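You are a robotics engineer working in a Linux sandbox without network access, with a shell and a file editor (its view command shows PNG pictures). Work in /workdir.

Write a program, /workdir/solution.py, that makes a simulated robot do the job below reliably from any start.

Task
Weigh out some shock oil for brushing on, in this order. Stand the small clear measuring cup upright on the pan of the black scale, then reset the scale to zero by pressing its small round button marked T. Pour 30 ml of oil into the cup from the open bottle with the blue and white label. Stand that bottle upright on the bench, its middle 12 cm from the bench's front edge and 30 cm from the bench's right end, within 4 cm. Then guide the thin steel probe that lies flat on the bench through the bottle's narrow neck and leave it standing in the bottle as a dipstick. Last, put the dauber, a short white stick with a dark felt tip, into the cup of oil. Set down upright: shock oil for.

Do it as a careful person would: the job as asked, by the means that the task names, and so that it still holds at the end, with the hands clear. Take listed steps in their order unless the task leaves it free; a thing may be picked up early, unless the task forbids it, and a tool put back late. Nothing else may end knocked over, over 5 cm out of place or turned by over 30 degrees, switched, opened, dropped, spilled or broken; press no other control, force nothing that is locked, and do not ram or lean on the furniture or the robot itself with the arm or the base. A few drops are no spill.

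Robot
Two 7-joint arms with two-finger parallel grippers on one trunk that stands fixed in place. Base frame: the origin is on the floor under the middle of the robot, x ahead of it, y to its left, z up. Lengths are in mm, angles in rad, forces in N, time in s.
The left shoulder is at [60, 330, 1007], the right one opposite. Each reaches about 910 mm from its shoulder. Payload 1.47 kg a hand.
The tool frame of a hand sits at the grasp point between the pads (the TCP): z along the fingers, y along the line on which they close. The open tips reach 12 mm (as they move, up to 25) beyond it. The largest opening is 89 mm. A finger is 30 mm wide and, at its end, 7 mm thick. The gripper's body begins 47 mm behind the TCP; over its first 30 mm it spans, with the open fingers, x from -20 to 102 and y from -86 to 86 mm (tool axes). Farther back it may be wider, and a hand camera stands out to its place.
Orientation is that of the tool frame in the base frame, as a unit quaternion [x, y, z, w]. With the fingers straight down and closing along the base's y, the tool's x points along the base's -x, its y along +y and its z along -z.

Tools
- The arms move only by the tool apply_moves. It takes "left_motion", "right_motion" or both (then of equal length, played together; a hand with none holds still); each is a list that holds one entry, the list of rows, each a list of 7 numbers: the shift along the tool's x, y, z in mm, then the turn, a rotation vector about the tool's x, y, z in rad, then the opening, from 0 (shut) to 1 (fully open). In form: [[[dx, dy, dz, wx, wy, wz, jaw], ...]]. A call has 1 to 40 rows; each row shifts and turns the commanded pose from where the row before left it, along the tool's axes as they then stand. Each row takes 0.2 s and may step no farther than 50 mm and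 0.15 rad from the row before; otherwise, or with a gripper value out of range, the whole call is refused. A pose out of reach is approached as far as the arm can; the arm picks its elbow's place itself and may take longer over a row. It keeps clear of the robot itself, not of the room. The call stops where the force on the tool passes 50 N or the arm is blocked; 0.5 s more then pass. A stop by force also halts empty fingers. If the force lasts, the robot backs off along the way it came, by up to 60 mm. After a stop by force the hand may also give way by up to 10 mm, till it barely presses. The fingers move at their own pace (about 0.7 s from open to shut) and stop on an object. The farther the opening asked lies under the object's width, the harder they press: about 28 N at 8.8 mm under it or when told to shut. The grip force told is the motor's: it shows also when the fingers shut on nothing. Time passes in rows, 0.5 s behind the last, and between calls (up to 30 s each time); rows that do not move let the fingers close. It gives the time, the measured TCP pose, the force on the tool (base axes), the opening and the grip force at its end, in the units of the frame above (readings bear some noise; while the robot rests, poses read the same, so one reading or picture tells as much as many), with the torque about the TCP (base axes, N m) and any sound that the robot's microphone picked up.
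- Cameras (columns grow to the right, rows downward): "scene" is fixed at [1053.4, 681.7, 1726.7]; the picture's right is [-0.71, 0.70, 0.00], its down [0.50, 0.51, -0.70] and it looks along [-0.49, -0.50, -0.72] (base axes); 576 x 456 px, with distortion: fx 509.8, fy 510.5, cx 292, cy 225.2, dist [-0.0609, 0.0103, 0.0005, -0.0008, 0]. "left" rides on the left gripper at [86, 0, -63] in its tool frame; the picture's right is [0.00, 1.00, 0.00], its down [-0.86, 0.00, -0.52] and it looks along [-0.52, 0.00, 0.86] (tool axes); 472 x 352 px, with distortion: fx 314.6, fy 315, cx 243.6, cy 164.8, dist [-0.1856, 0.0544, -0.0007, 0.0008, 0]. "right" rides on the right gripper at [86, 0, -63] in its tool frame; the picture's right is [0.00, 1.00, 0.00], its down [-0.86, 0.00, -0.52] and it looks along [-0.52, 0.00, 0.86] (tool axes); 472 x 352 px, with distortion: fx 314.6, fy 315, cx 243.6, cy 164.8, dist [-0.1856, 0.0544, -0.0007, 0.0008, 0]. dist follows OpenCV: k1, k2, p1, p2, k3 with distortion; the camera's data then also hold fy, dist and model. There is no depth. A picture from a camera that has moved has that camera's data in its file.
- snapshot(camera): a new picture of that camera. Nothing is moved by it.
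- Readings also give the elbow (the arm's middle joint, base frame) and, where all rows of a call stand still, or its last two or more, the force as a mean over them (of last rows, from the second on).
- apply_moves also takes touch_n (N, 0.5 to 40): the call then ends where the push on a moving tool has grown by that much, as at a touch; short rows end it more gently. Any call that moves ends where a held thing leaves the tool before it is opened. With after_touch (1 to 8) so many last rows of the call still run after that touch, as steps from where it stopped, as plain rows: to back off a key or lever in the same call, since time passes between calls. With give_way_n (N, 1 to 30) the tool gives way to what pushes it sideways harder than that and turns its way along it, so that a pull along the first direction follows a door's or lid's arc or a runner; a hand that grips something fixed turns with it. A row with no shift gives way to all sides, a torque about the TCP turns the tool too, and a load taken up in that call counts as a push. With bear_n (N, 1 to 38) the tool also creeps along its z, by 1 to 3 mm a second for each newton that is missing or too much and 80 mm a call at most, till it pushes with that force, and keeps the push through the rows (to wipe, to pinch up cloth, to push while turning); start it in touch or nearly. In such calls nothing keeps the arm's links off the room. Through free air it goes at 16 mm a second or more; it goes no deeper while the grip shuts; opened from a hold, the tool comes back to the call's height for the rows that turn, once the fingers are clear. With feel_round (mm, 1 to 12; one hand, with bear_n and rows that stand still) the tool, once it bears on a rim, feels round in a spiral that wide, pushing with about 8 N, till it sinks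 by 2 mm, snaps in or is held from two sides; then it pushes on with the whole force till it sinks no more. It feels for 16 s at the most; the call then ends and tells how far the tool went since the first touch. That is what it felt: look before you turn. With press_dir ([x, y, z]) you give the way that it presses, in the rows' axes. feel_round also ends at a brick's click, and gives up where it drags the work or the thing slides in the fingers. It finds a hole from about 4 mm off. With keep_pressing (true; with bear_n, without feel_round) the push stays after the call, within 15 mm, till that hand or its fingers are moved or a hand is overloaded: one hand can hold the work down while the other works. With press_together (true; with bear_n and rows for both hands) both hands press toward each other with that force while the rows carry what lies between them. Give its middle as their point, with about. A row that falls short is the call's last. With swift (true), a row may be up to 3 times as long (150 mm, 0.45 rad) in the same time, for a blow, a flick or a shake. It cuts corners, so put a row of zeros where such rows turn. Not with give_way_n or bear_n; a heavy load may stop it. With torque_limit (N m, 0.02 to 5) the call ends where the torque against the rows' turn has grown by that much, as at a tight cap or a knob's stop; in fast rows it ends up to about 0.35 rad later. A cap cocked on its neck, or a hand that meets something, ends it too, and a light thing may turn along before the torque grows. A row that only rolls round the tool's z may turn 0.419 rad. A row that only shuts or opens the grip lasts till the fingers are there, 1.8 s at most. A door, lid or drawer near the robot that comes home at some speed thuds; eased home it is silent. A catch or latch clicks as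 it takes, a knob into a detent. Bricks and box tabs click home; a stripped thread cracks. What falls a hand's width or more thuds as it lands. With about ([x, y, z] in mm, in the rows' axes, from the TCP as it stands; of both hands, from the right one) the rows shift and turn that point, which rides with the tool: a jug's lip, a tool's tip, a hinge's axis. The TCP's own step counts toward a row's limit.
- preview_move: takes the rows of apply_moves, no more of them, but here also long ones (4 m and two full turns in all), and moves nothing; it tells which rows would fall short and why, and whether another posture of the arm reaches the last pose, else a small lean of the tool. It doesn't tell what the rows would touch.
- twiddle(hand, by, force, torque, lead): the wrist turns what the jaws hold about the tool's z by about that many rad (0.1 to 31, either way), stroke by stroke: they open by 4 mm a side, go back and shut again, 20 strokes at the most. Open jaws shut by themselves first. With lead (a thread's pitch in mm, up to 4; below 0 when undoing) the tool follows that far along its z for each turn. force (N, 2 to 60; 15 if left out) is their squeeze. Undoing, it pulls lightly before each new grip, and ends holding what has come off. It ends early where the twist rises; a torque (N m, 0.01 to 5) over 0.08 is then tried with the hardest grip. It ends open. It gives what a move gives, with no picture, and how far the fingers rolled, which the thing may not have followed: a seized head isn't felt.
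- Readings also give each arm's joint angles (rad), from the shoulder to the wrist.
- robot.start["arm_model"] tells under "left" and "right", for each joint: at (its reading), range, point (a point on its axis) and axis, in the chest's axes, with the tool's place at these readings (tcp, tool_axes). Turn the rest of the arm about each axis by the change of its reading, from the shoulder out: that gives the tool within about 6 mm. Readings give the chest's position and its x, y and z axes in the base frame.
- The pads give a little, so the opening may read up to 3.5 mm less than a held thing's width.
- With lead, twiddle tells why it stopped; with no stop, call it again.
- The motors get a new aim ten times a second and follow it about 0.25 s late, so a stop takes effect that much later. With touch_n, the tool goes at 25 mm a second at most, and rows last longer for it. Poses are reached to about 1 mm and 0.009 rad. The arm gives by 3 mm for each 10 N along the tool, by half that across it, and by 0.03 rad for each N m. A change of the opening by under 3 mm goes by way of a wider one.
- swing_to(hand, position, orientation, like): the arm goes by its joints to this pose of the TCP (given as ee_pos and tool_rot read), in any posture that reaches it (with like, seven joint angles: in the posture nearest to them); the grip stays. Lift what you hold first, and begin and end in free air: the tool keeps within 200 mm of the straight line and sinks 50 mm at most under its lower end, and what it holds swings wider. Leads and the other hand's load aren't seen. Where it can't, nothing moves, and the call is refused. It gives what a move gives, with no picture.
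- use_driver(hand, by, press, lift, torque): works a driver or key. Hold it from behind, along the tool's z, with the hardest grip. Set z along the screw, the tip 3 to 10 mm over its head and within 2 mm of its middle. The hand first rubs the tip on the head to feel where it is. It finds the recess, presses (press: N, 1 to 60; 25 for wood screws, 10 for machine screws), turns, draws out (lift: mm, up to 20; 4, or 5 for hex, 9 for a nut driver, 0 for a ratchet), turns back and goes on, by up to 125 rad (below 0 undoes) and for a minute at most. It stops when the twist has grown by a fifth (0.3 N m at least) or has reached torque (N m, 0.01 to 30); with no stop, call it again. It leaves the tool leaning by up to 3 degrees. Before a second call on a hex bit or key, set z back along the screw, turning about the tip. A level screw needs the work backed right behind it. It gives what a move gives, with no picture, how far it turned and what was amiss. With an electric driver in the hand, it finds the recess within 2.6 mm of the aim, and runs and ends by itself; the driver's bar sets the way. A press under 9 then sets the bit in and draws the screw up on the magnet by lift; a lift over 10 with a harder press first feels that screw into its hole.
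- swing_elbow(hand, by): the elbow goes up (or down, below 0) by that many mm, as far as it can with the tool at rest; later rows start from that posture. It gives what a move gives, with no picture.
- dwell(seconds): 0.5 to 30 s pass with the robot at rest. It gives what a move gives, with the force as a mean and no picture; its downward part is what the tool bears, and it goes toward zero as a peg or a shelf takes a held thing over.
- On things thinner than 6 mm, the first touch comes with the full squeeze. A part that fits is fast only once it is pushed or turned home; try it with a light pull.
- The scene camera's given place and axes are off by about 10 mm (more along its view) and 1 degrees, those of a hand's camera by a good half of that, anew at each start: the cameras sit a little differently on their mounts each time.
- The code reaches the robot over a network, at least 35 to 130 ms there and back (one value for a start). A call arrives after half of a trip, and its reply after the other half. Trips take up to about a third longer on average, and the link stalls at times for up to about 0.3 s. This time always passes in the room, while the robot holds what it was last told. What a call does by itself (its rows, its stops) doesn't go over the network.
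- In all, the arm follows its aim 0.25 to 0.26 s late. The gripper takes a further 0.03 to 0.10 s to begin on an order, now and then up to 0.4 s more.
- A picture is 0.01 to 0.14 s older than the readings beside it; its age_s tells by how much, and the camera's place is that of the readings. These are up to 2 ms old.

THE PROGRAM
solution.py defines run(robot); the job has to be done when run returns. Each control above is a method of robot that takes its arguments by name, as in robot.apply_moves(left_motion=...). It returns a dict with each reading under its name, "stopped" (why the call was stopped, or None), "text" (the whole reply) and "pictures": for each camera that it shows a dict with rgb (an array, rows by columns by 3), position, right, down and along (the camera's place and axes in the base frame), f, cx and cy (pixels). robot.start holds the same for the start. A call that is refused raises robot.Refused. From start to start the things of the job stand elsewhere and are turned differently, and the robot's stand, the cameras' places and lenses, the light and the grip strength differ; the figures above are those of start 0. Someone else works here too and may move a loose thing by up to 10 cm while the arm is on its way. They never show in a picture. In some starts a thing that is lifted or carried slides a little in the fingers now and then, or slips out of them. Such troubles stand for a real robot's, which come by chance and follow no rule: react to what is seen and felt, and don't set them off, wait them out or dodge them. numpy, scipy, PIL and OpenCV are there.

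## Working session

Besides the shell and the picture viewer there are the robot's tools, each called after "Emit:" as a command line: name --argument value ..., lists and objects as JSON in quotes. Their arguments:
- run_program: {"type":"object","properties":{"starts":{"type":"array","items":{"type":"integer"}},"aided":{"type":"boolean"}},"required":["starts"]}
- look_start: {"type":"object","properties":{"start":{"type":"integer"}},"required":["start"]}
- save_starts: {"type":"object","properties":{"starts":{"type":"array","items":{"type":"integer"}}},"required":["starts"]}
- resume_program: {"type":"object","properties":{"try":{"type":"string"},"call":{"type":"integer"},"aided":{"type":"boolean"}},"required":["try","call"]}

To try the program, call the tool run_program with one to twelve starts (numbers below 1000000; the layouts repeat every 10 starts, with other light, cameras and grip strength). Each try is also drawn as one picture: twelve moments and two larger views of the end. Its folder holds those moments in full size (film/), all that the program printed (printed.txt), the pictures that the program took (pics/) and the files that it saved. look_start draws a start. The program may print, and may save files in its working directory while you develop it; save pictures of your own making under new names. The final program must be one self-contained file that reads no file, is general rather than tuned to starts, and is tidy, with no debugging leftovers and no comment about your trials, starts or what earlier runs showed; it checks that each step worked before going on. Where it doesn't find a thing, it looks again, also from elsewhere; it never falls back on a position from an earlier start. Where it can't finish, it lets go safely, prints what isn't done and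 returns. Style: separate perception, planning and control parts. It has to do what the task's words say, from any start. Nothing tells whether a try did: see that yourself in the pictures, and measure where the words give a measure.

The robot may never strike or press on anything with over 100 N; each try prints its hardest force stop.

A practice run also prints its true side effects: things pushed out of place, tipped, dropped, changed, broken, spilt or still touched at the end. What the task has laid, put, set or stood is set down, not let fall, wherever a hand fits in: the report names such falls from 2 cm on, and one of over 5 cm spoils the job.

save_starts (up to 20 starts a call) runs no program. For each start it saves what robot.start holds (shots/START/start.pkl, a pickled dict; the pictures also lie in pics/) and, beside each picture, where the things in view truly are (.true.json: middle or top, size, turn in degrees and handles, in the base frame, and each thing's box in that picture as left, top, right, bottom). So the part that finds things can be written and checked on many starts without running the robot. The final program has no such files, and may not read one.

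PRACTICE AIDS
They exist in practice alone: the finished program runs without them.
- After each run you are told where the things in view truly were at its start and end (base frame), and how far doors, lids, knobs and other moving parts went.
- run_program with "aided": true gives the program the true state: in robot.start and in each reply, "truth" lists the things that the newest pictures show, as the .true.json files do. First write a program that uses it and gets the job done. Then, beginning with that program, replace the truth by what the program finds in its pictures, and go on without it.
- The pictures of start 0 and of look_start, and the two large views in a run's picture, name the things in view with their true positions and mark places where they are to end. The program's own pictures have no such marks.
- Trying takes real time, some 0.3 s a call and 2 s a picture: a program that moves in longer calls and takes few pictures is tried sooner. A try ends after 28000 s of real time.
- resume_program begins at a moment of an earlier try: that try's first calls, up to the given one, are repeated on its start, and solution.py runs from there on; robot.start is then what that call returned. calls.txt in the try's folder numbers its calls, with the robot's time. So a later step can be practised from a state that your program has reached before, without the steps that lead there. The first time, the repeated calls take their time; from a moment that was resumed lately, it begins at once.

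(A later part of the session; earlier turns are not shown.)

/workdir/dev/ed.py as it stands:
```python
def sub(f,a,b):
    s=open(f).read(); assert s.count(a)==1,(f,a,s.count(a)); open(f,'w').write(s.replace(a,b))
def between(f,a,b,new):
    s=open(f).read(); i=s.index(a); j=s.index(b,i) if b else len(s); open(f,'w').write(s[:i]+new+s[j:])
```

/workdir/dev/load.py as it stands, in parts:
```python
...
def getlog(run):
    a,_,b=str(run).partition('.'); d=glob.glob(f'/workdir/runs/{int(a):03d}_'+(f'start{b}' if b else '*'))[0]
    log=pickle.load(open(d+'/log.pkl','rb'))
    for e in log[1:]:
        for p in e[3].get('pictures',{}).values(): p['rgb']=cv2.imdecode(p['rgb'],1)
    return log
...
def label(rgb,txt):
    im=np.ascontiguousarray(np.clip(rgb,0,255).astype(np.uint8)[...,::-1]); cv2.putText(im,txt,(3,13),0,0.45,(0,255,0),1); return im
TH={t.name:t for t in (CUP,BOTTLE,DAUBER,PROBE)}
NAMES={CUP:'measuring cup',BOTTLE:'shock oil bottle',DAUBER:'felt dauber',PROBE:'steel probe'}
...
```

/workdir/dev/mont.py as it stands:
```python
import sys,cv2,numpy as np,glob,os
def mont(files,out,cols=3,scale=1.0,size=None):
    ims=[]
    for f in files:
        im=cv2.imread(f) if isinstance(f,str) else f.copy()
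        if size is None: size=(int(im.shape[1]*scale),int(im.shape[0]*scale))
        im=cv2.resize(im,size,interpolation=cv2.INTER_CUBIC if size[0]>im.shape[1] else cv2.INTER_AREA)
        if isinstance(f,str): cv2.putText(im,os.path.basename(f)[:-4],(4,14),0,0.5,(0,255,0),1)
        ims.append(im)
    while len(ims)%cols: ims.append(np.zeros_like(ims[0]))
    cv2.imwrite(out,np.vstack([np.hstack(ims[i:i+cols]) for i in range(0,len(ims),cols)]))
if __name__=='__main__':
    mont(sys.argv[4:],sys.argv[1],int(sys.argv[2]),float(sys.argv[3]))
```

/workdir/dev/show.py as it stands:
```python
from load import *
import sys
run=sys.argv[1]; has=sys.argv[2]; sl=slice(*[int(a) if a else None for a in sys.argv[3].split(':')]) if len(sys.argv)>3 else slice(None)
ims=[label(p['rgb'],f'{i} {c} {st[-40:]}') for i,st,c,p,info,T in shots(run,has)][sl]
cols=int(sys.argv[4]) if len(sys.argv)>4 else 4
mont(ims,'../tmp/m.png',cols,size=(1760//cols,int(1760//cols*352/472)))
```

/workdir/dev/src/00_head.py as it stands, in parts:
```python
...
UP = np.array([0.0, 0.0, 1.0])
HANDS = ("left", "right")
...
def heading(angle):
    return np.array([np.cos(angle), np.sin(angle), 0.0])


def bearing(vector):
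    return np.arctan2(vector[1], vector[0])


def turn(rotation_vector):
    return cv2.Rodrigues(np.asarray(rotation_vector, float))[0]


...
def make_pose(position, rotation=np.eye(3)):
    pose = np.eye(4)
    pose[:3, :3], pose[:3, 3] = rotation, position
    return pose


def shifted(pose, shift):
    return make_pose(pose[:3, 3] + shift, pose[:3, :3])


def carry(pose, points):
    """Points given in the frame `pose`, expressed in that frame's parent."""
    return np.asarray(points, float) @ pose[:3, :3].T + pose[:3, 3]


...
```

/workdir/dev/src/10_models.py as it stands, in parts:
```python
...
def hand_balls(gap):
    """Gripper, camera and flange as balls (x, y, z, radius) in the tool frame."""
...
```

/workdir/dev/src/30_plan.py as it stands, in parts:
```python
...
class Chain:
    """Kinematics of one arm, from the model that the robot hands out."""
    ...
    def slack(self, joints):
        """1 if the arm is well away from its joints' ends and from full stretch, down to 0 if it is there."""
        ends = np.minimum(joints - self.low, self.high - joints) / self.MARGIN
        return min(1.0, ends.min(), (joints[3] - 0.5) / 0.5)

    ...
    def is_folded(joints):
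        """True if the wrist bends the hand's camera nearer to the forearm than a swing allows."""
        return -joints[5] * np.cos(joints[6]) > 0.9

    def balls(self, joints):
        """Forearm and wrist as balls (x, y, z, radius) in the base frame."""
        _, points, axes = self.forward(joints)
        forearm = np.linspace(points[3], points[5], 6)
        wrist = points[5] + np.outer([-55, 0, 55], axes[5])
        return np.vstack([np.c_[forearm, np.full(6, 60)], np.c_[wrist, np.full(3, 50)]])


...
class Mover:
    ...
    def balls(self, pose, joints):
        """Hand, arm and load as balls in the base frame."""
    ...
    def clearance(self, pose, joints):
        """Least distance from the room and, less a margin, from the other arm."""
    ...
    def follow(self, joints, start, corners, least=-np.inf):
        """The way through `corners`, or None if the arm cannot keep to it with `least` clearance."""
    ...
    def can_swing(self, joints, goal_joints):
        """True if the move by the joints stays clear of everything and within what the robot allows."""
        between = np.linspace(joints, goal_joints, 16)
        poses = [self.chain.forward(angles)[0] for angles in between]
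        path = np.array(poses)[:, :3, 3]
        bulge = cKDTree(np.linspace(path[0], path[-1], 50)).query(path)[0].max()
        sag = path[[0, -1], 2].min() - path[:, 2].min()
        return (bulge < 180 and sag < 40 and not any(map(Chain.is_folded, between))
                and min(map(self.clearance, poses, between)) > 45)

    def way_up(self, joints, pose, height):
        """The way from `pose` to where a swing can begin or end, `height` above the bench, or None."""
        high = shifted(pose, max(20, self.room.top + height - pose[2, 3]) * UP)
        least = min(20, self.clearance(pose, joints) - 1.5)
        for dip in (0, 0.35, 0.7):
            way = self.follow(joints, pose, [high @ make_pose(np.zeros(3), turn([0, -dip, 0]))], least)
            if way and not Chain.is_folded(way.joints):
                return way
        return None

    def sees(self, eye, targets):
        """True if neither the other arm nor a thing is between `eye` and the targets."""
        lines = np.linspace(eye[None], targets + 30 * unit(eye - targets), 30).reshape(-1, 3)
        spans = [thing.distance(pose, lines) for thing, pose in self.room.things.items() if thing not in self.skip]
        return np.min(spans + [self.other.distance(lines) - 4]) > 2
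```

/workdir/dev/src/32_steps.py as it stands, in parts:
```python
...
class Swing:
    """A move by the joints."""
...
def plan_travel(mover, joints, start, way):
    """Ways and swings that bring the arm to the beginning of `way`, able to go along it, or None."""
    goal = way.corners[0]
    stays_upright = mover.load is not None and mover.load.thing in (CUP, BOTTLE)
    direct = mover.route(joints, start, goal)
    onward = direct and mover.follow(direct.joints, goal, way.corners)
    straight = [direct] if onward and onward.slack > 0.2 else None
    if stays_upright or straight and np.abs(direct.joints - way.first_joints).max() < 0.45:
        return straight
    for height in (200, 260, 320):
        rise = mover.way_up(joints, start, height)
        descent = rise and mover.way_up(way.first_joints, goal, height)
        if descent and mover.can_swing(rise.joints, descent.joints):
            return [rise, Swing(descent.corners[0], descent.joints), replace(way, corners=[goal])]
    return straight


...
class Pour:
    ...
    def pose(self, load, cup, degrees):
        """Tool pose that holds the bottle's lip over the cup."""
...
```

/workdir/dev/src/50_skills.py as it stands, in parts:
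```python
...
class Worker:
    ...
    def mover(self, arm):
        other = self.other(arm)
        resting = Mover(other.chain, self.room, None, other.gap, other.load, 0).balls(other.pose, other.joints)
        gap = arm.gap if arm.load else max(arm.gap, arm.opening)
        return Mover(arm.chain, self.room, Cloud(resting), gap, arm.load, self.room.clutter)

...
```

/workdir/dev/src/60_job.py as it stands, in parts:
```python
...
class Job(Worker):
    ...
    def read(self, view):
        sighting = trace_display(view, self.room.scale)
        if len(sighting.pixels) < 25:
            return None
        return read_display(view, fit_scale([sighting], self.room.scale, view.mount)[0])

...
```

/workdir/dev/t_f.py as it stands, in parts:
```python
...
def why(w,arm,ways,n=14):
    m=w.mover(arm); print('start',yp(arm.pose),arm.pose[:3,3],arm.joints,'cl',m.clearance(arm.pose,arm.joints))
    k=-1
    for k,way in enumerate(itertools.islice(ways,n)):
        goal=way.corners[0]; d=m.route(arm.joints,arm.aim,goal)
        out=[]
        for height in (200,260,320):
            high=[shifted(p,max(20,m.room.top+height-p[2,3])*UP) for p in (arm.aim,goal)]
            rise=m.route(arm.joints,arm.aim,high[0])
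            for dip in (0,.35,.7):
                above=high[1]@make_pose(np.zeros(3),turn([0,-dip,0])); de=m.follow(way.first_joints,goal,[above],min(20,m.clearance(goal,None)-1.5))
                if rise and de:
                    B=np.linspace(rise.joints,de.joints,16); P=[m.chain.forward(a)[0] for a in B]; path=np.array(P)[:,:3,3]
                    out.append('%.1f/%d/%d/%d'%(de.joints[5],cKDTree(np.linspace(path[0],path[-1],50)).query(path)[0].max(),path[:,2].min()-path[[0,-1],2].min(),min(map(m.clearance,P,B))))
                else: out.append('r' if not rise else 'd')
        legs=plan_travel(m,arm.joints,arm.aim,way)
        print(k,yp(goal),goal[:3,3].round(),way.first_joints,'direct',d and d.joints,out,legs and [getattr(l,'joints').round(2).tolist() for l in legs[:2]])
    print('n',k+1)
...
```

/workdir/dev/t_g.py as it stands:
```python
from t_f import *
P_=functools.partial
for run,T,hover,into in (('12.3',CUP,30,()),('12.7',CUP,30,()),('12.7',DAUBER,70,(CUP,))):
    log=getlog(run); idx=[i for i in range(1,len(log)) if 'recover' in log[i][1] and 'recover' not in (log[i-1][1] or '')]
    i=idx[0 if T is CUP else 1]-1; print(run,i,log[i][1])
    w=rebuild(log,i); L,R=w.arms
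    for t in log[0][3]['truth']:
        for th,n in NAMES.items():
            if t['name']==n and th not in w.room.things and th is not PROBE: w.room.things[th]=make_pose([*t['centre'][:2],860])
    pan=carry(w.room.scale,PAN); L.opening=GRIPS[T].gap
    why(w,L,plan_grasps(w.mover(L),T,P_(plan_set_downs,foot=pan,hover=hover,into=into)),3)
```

```bash
cd /workdir/dev; python - <<'E'
from ed import *
between('src/30_plan.py','    def way_up(','    def sees(','''    def ways_out(self, joints, pose):
        """Straight ways from `pose` to places in free air where a swing can begin or end, the shortest first."""
        home = -heading(bearing(pose[:3, 3] - self.chain.shoulder))
        least = min(20, self.clearance(pose, joints) - 1.5)
        changes = itertools.product((200, 270), (0, 110), (0, 0.4, -0.4, 0.8))
        for height, back, dip in sorted(changes, key=lambda change: np.abs(change) @ [1, 0.8, 150]):
            out = shifted(pose, max(20, self.room.top + height - pose[2, 3]) * UP + back * home)
            way = self.follow(joints, pose, [out @ make_pose(np.zeros(3), turn([0, -dip, 0]))], least)
            if way and way.slack > min(0.2, self.chain.slack(joints) - 0.05) and not Chain.is_folded(way.joints):
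                yield way

''')
between('src/32_steps.py','''    for height in (200, 260, 320):''','''    return straight


@dataclass(frozen=True)
class Look''','''    for count in (1, 4, 16):
        rises, descents = (list(itertools.islice(mover.ways_out(*end), count))
                           for end in ((joints, start), (way.first_joints, goal)))
        for rise, descent in itertools.product(rises, descents):
            if mover.can_swing(rise.joints, descent.joints):
                return [rise, Swing(descent.corners[0], descent.joints), replace(way, corners=[goal])]
''')
sub('src/30_plan.py',"and min(map(self.clearance, poses, between)) > 45)","and all(clearance > 45 for clearance in map(self.clearance, poses, between)))")
s=open('t_f.py').read(); a=s.index("        out=[]"); b=s.index("        legs=plan_travel"); s=s[:a]+"        out=''; t=time.time()\n"+s[b:]; s=s.replace("legs[:2]])","legs[:2]],round(time.time()-t,1))"); open('t_f.py','w').write(s)
E
python t_g.py | cut -c1-330; python t_f.py | cut -c1-250
```

```text
12.3 58 stand_cup_on_pan/park/travel/<genexpr>/take_leg/move/play
start (-10, 25) [ 428.6  265.5 1024.3] [ 1.15 -0.83 -0.45  3.01  1.2  -0.8  -1.11] cl 120.87481573393617
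0 (-39, 65) [ 730.  225. 1008.] [ 0.04  0.43  0.06  1.48  0.27  0.87 -0.72] direct None  [[1.12, -0.87, -0.35, 2.88, 1.45, -0.77, -1.36], [-0.14, 0.26, 0.24, 1.75, 0.78, 0.55, -1.17]] 1.0
1 (-39, 75) [ 730.  225. 1008.] [ 0.09  0.55  0.03  1.24  0.13  1.13 -0.61] direct None  [[1.12, -0.87, -0.35, 2.88, 1.45, -0.77, -1.36], [-0.06, 0.31, 0.15, 1.62, 0.48, 0.72, -0.89]] 1.0
2 (21, 75) [ 730.  225. 1008.] [ 0.22  0.55 -0.03  1.24 -0.13  1.13  0.61] direct None  [[1.17, -0.92, -0.48, 3.06, 0.78, -1.04, -0.92], [0.37, 0.31, -0.15, 1.62, -0.49, 0.72, 0.89]] 2.5
n 3
12.7 49 stand_cup_on_pan/park/travel/<genexpr>/take_leg/move/play
start (-9, 25) [ 477.5  263.  1024.6] [ 0.98 -0.58 -0.48  2.94  0.84 -0.66 -0.8 ] cl 129.40290146257507
0 (-9, 75) [ 766.  222. 1008.] [ 0.15  0.69  0.    1.03  0.    1.16 -0.  ] direct None  [[0.83, -0.63, -0.27, 2.84, 1.13, -0.53, -1.03], [0.15, 0.37, 0.0, 1.57, -0.0, 0.54, -0.0]] 0.6
1 (6, 75) [ 766.  222. 1008.] [ 0.18  0.7  -0.02  1.   -0.06  1.18  0.3 ] direct None  [[0.83, -0.63, -0.27, 2.84, 1.13, -0.53, -1.03], [0.28, 0.39, -0.11, 1.54, -0.25, 0.6, 0.46]] 0.7
2 (21, 75) [ 766.  222. 1008.] [ 0.21  0.74 -0.04  0.93 -0.12  1.25  0.59] direct None  [[0.83, -0.63, -0.27, 2.84, 1.13, -0.53, -1.03], [0.37, 0.44, -0.18, 1.43, -0.42, 0.75, 0.84]] 0.4
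n 3
12.7 223 stand_probe_in_bottle/park/travel/<genexpr>/take_leg/move/play
start (-7, 25) [ 537.5 -185.8 1013.9] [ 1.44  1.02 -0.72  0.89  2.62 -0.78 -1.77] cl 28.990584178113593
0 (-20, 68) [ 622.  128. 1008.] [ 0.35  0.14  0.    1.89  0.    0.73 -0.  ] direct None  [[1.75, 1.26, -1.22, 1.18, 2.47, -0.56, -1.26], [0.34, -0.05, 0.0, 2.19, 0.0, 0.21, -0.0]] 0.8
1 (-5, 68) [ 622.  128. 1008.] [ 0.39  0.15 -0.01  1.87 -0.15  0.76  0.38] direct None  [[1.75, 1.26, -1.22, 1.18, 2.47, -0.56, -1.26], [0.4, -0.03, -0.04, 2.13, -0.61, 0.34, 0.78]] 1.0
2 (-35, 68) [ 622.  128. 1008.] [ 0.3   0.15  0.01  1.87  0.15  0.76 -0.38] direct None  [[1.75, 1.26, -1.22, 1.18, 2.47, -0.56, -1.26], [0.29, -0.09, 0.02, 2.0, 0.44, 0.51, -0.61]] 1.8
n 3
(-28, 68) [ 688.8   -1.9 1030.9]
start (0, 57) [ 419.7 -380.2 1120.1] [-0.12 -0.83 -0.05  2.5   0.07  0.91 -0.2 ] cl 233.08580078557924
0 (43, 10) [ 579. -100.  957.] [ 0.14  0.49  0.    2.41 -0.64 -1.2   0.14] direct [ 2.21 -1.06 -1.87  2.54 -0.27 -0.81 -0.92]  [[-0.13, -0.82, -0.04, 2.44, 0.07, 0.96, -0.19], [0.04, -0.24, -0.08, 2.4, -1.8, -0.64, 1.33]] 1.0
1 (43, 22) [585. -94. 987.] [ 0.08  0.26  0.03  2.37 -0.86 -0.8   0.4 ] direct [ 2.12 -0.79 -1.63  2.5   0.17 -0.53 -0.97]  [[-0.13, -0.82, -0.04, 2.44, 0.07, 0.96, -0.19], [-0.01, -0.21, -0.05, 2.62, -1.24, -0.78, 0.74]] 0.6
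2 (28, 10) [557. -69. 957.] [ 0.48  0.44 -0.    2.54  0.   -1.23 -0.  ] direct [ 0.79  0.46 -0.33  2.54 -0.03 -1.23  0.15]  [[0.79, 0.46, -0.33, 2.54, -0.03, -1.23, 0.15]] 0.1
3 (43, 10) [ 557. -120.  976.] [ 0.08  0.39  0.    2.51 -0.7  -1.2   0.16] direct [ 2.06 -1.05 -1.75  2.64 -0.21 -0.77 -0.97]  [[-0.13, -0.82, -0.04, 2.44, 0.07, 0.96, -0.19], [0.03, -0.02, -0.02, 2.38, -1.03, -0.88, 0.67]] 0.2
4 (28, 22) [565. -64. 987.] [ 0.48  0.16 -0.    2.55  0.   -0.76 -0.  ] direct [ 0.76  0.17 -0.3   2.55 -0.05 -0.76  0.08]  [[0.76, 0.17, -0.3, 2.55, -0.05, -0.76, 0.08]] 0.1
n 5
(-51, 27) [744.9  64.8 964.7]
[-51.04 -96.04]
start (0, 25) [ 484.2 -332.5 1024.4] [-1.19 -0.7   0.75  2.89 -0.99 -0.84  1.05] cl 149.09120064903576
0 (60, 10) [ 543. -161. 1018.] [-0.15  0.39 -0.03  2.25 -1.34 -1.26  0.5 ] direct [-1.08  0.65  0.99  2.27 -1.58 -0.8   0.42]  [[-1.11, -0.74, 0.6, 2.78, -1.23, -0.78, 1.25], [-0.05, 0.19, -0.09, 1.93, -1.92, -0.99, 1.25]] 0.2
1 (95, 20) [ 646. -129. 1007.] [-0.18  0.58  0.19  1.51  1.12  1.44 -2.06] direct None  [[-1.11, -0.74, 0.6, 2.78, -1.23, -0.78, 1.25], [0.03, 0.06, 0.12, 1.77, 0.43, 1.31, -1.61]] 2.8
2 (95, 10) [ 648. -149.  983.] [-0.27  0.69  0.23  1.51  1.21  1.53 -2.18] direct None  [[-1.22, -0.79, 0.79, 2.92, -0.6, -1.11, 0.9], [-0.1, 0.06, 0.14, 1.8, 0.6, 1.35, -1.77]] 3.8
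3 (75, 10) [ 587. -179. 1018.] [-0.21  0.2   0.07  2.11  1.51  1.35 -2.29] direct [-0.74  0.86  0.76  1.62 -2.1  -1.04  0.95]  [[-1.11, -0.74, 0.6, 2.78, -1.23, -0.78, 1.25], [-0.18, -0.31, 0.17, 2.2, 0.69, 1.17, -1.57]] 1.9
4 (95, 20) [ 649. -157. 1048.] [-0.23  0.55  0.18  1.44  1.1   1.53 -2.  ] direct None  [[-1.22, -0.79, 0.79, 2.92, -0.6, -1.11, 0.9], [-0.18, 0.09, 0.12, 1.82, 0.81, 1.44, -1.91]] 2.9
n 5
start (172, 90) [ 628.8 -320.8 1060.4] [-0.16  0.34  0.23  1.35 -0.08  1.47 -2.94] cl 139.10491583164756
0 (86, 0) [ 700. -223. 1110.] [-0.41  0.69  0.28  1.3   1.36  1.63 -1.96] direct None  [[-0.24, -0.16, 0.25, 2.24, -0.3, 0.28, -2.72], [-0.29, 0.62, 0.17, 1.12, 1.07, 1.58, -1.75]] 1.1
1 (26, 0) [ 681. -211. 1110.] [-0.04  0.33  0.01  2.17 -0.59 -1.01  0.34] direct [-0.31  0.02  0.42  2.13  2.55  0.66 -2.66]  [[-0.19, 0.0, 0.23, 1.85, -0.1, 0.9, -2.92], [-0.13, -0.16, -0.07, 2.25, -1.55, -0.6, 1.23]] 0.7
2 (41, 0) [ 684. -216. 1110.] [-0.12  0.49 -0.06  1.88 -1.04 -1.14  0.66] direct [-0.41  0.1   0.41  2.08  2.11  0.89 -2.38]  [[-0.19, 0.0, 0.23, 1.85, -0.1, 0.9, -2.92], [-0.13, 0.45, -0.07, 1.86, -1.07, -1.12, 0.72]] 0.4
3 (11, 0) [ 679. -205. 1110.] [ 0.2   0.27  0.    2.28 -0.   -0.98  0.  ] direct None  [[-0.19, 0.0, 0.23, 1.85, -0.1, 0.9, -2.92], [0.2, 0.01, 0.0, 2.21, -0.0, -0.24, 0.0]] 1.6
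4 (-4, 0) [ 679. -200. 1110.] [ 0.44  0.33 -0.01  2.17  0.59 -1.01 -0.33] direct None  [[-0.19, 0.0, 0.23, 1.85, -0.1, 0.9, -2.92], [0.53, -0.16, 0.07, 2.25, 1.55, -0.6, -1.23]] 1.9
5 (-19, 0) [ 680. -194. 1110.] [ 0.52  0.49  0.06  1.88  1.04 -1.14 -0.66] direct None  [[-0.19, 0.0, 0.23, 1.85, -0.1, 0.9, -2.92], [0.52, 0.45, 0.07, 1.86, 1.07, -1.12, -0.72]] 0.7
6 (-34, 0) [ 683. -189. 1110.] [ 0.65  0.71 -0.02  1.45  1.38 -1.27 -0.94] direct None  [[-0.19, 0.0, 0.23, 1.85, -0.1, 0.9, -2.92], [0.65, 0.69, -0.02, 1.42, 1.39, -1.26, -1.0]] 0.5
7 (-64, 0) [ 691. -181. 1110.] [ 0.81  0.69 -0.28  1.29 -1.36  1.63  1.96] direct None  [[-0.19, 0.0, 0.23, 1.85, -0.1, 0.9, -2.92], [0.69, 0.62, -0.17, 1.12, -1.07, 1.58, 1.75]] 1.0
n 8
```

```bash
cd /workdir/dev; python - <<'E'
from load import *
log=getlog('12.8')
for i,(n,st,k,r,info) in enumerate(log):
    if n=='snapshot' and ('check_load' in st):
        c=k['camera']; T={t['name']:t for t in r['truth']}
        for side,(name,pose) in info['load'].items():
            t=T.get(NAMES[TH[name]]); 
            if t: print(i,st[-35:],c,name,carry(np.linalg.inv(info['pose'][side]),t['centre']),t['centre'],t['tilt'],info['gap'][side])
E
python show.py 12.8 pour_oil :16 4
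```

```text
61 and_cup_on_pan/pick/check_load/view left cup [-9.06 -0.15 20.82] [703.0, 186.0, 929.0] 0 47.2
63 stand_cup_on_pan/check_load/view left cup [-9.53 -0.04 20.16] [736.0, 50.0, 934.0] 0 47.2
89 pour_oil/pick/check_load/view left bottle [-29.41  -0.05  13.88] [820.0, 292.0, 918.0] 3 34.7
112 pour_oil/pick/check_load/view left bottle [ 1.99 -0.55 -2.04] [821.0, 294.0, 954.0] 0 34.4
116 pour_oil/check_load/view left bottle [-2.76 -0.01 -2.09] [738.0, 118.0, 967.0] 1 34.4
183 pour_oil/check_load/view left bottle [-2.06 -0.01 -2.29] [740.0, 117.0, 972.0] 1 34.4
187 stand_bottle/check_load/view left bottle [-2.57 -0.55 -2.37] [699.0, -150.0, 954.0] 1 34.4
205 robe_in_bottle/pick/check_load/view right probe [-47.87   0.11  22.48] [675.0, -271.0, 909.0] 90 6.7
237 _dauber_in_cup/pick/check_load/view left dauber [-16.05   0.08  41.4 ] [614.0, 239.0, 941.0] 0 10.8
```

View /workdir/tmp/m.png

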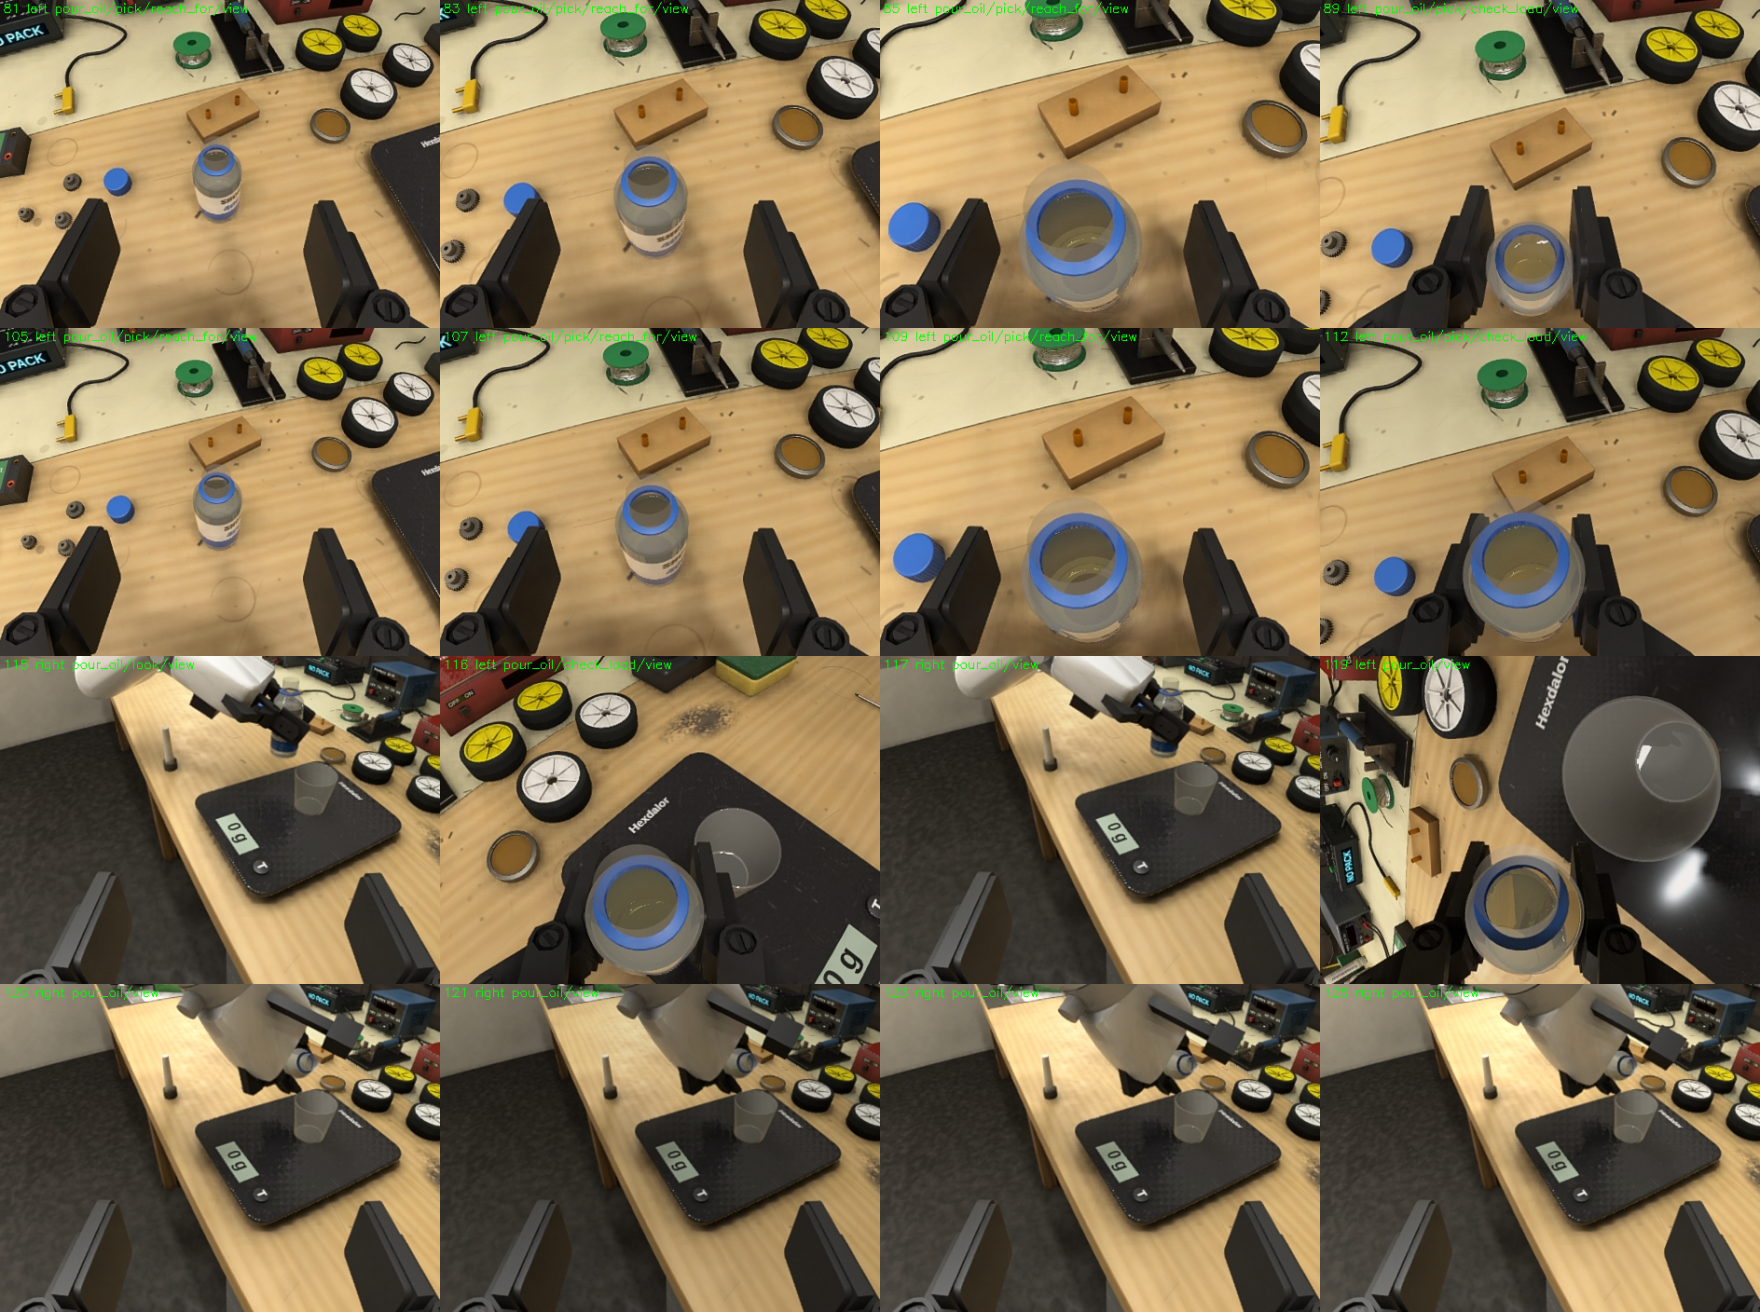

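```bash
cd /workdir/dev; cat > mkdata.py <<'E'
from load import *
import sys
def dataset(run):
    log=getlog(run); b=log[0][3]; chest=make_pose(b["chest position"], np.array(b["chest axes"]).T); C={h:Chain(b['arm_model'][h],chest) for h in HANDS}
    T={t['name']:t for t in b.get('truth',[])}; out=[]
    for i,(n,st,k,r,info) in enumerate(log):
        if i: T.update({t['name']:t for t in r.get('truth',[])})
        if n=='snapshot' and info and 'calibrate' not in st:
            c=k['camera']; balls=[]
            for h in HANDS:
                hb=hand_balls(round(info['gap'][h])); balls+=[np.c_[carry(info['pose'][h],hb[:,:3]),hb[:,3]],C[h].balls(info['joints'][h])]
            if st.startswith('pour_oil/view') and c=='right' and i%7: continue
            out.append(dict(run=run,i=i,st=st,cam=c,pic=r['pictures'][c],mount=info['mount'][c],balls=np.vstack(balls).astype(np.float32),info=info,
                truth={n:dict(T[n]) for n in list(NAMES.values())+['bench front'] if n in T},seen=[t['name'] for t in r.get('truth',[])]))
    return out
os.makedirs('data',exist_ok=True)
for run in sys.argv[1:]:
    d=dataset(run); pickle.dump(d,open(f'data/{run}.pkl','wb')); print(run,len(d))
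E
python mkdata.py 8 9.0 9.1 11.2 11.6 12.16 12.8 12.3 12.4 12.5 12.7; du -sh data; python - <<'E'
from load import *
D=pickle.load(open('data/12.8.pkl','rb'))
print(D[0]['truth'])
ims=[]
for run,key,k in (('12.8','stand_cup',slice(0,6)),('12.7','stand_cup',slice(0,6)),('12.5','stand_probe',slice(4,10)),('12.5','put_dauber',slice(0,6))):
    D=[d for d in pickle.load(open(f'data/{run}.pkl','rb')) if key in d['st']][k]
    ims+=[label(d['pic']['rgb'],f"{d['i']} {d['cam']} {d['st'][-22:]}") for d in D]
mont(ims,'../tmp/m.png',6,size=(330,246))
E
```

```text
8 20
9.0 38
9.1 33
11.2 62
11.6 44
12.16 52
12.8 55
12.3 9
12.4 48
12.5 48
12.7 55
236M	data
{'measuring cup': {'name': 'measuring cup', 'centre': [703.0, 186.0, 885.0], 'size': [50.0, 49.0, 50.0], 'yaw': -167.0, 'tilt': 0, 'foot_top_z': [860.0, 910.0]}, 'shock oil bottle': {'name': 'shock oil bottle', 'centre': [821.0, 292.0, 909.0], 'size': [36.0, 36.0, 98.0], 'yaw': -39.0, 'tilt': 0, 'foot_top_z': [860.0, 958.0]}, 'felt dauber': {'name': 'felt dauber', 'centre': [614.0, 239.0, 895.0], 'size': [22.0, 22.0, 70.0], 'yaw': -173.0, 'tilt': 0, 'foot_top_z': [860.0, 930.0]}, 'steel probe': {'name': 'steel probe', 'centre': [676.0, -270.0, 863.0], 'size': [7.0, 7.0, 149.0], 'yaw': -90.0, 'tilt': 89, 'foot_top_z': [859.0, 867.0]}, 'bench front': {'name': 'bench front', 'top': [705.0, 150.0, 860.0], 'size': [1100.0, 240.0], 'yaw': -90.0}}
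```

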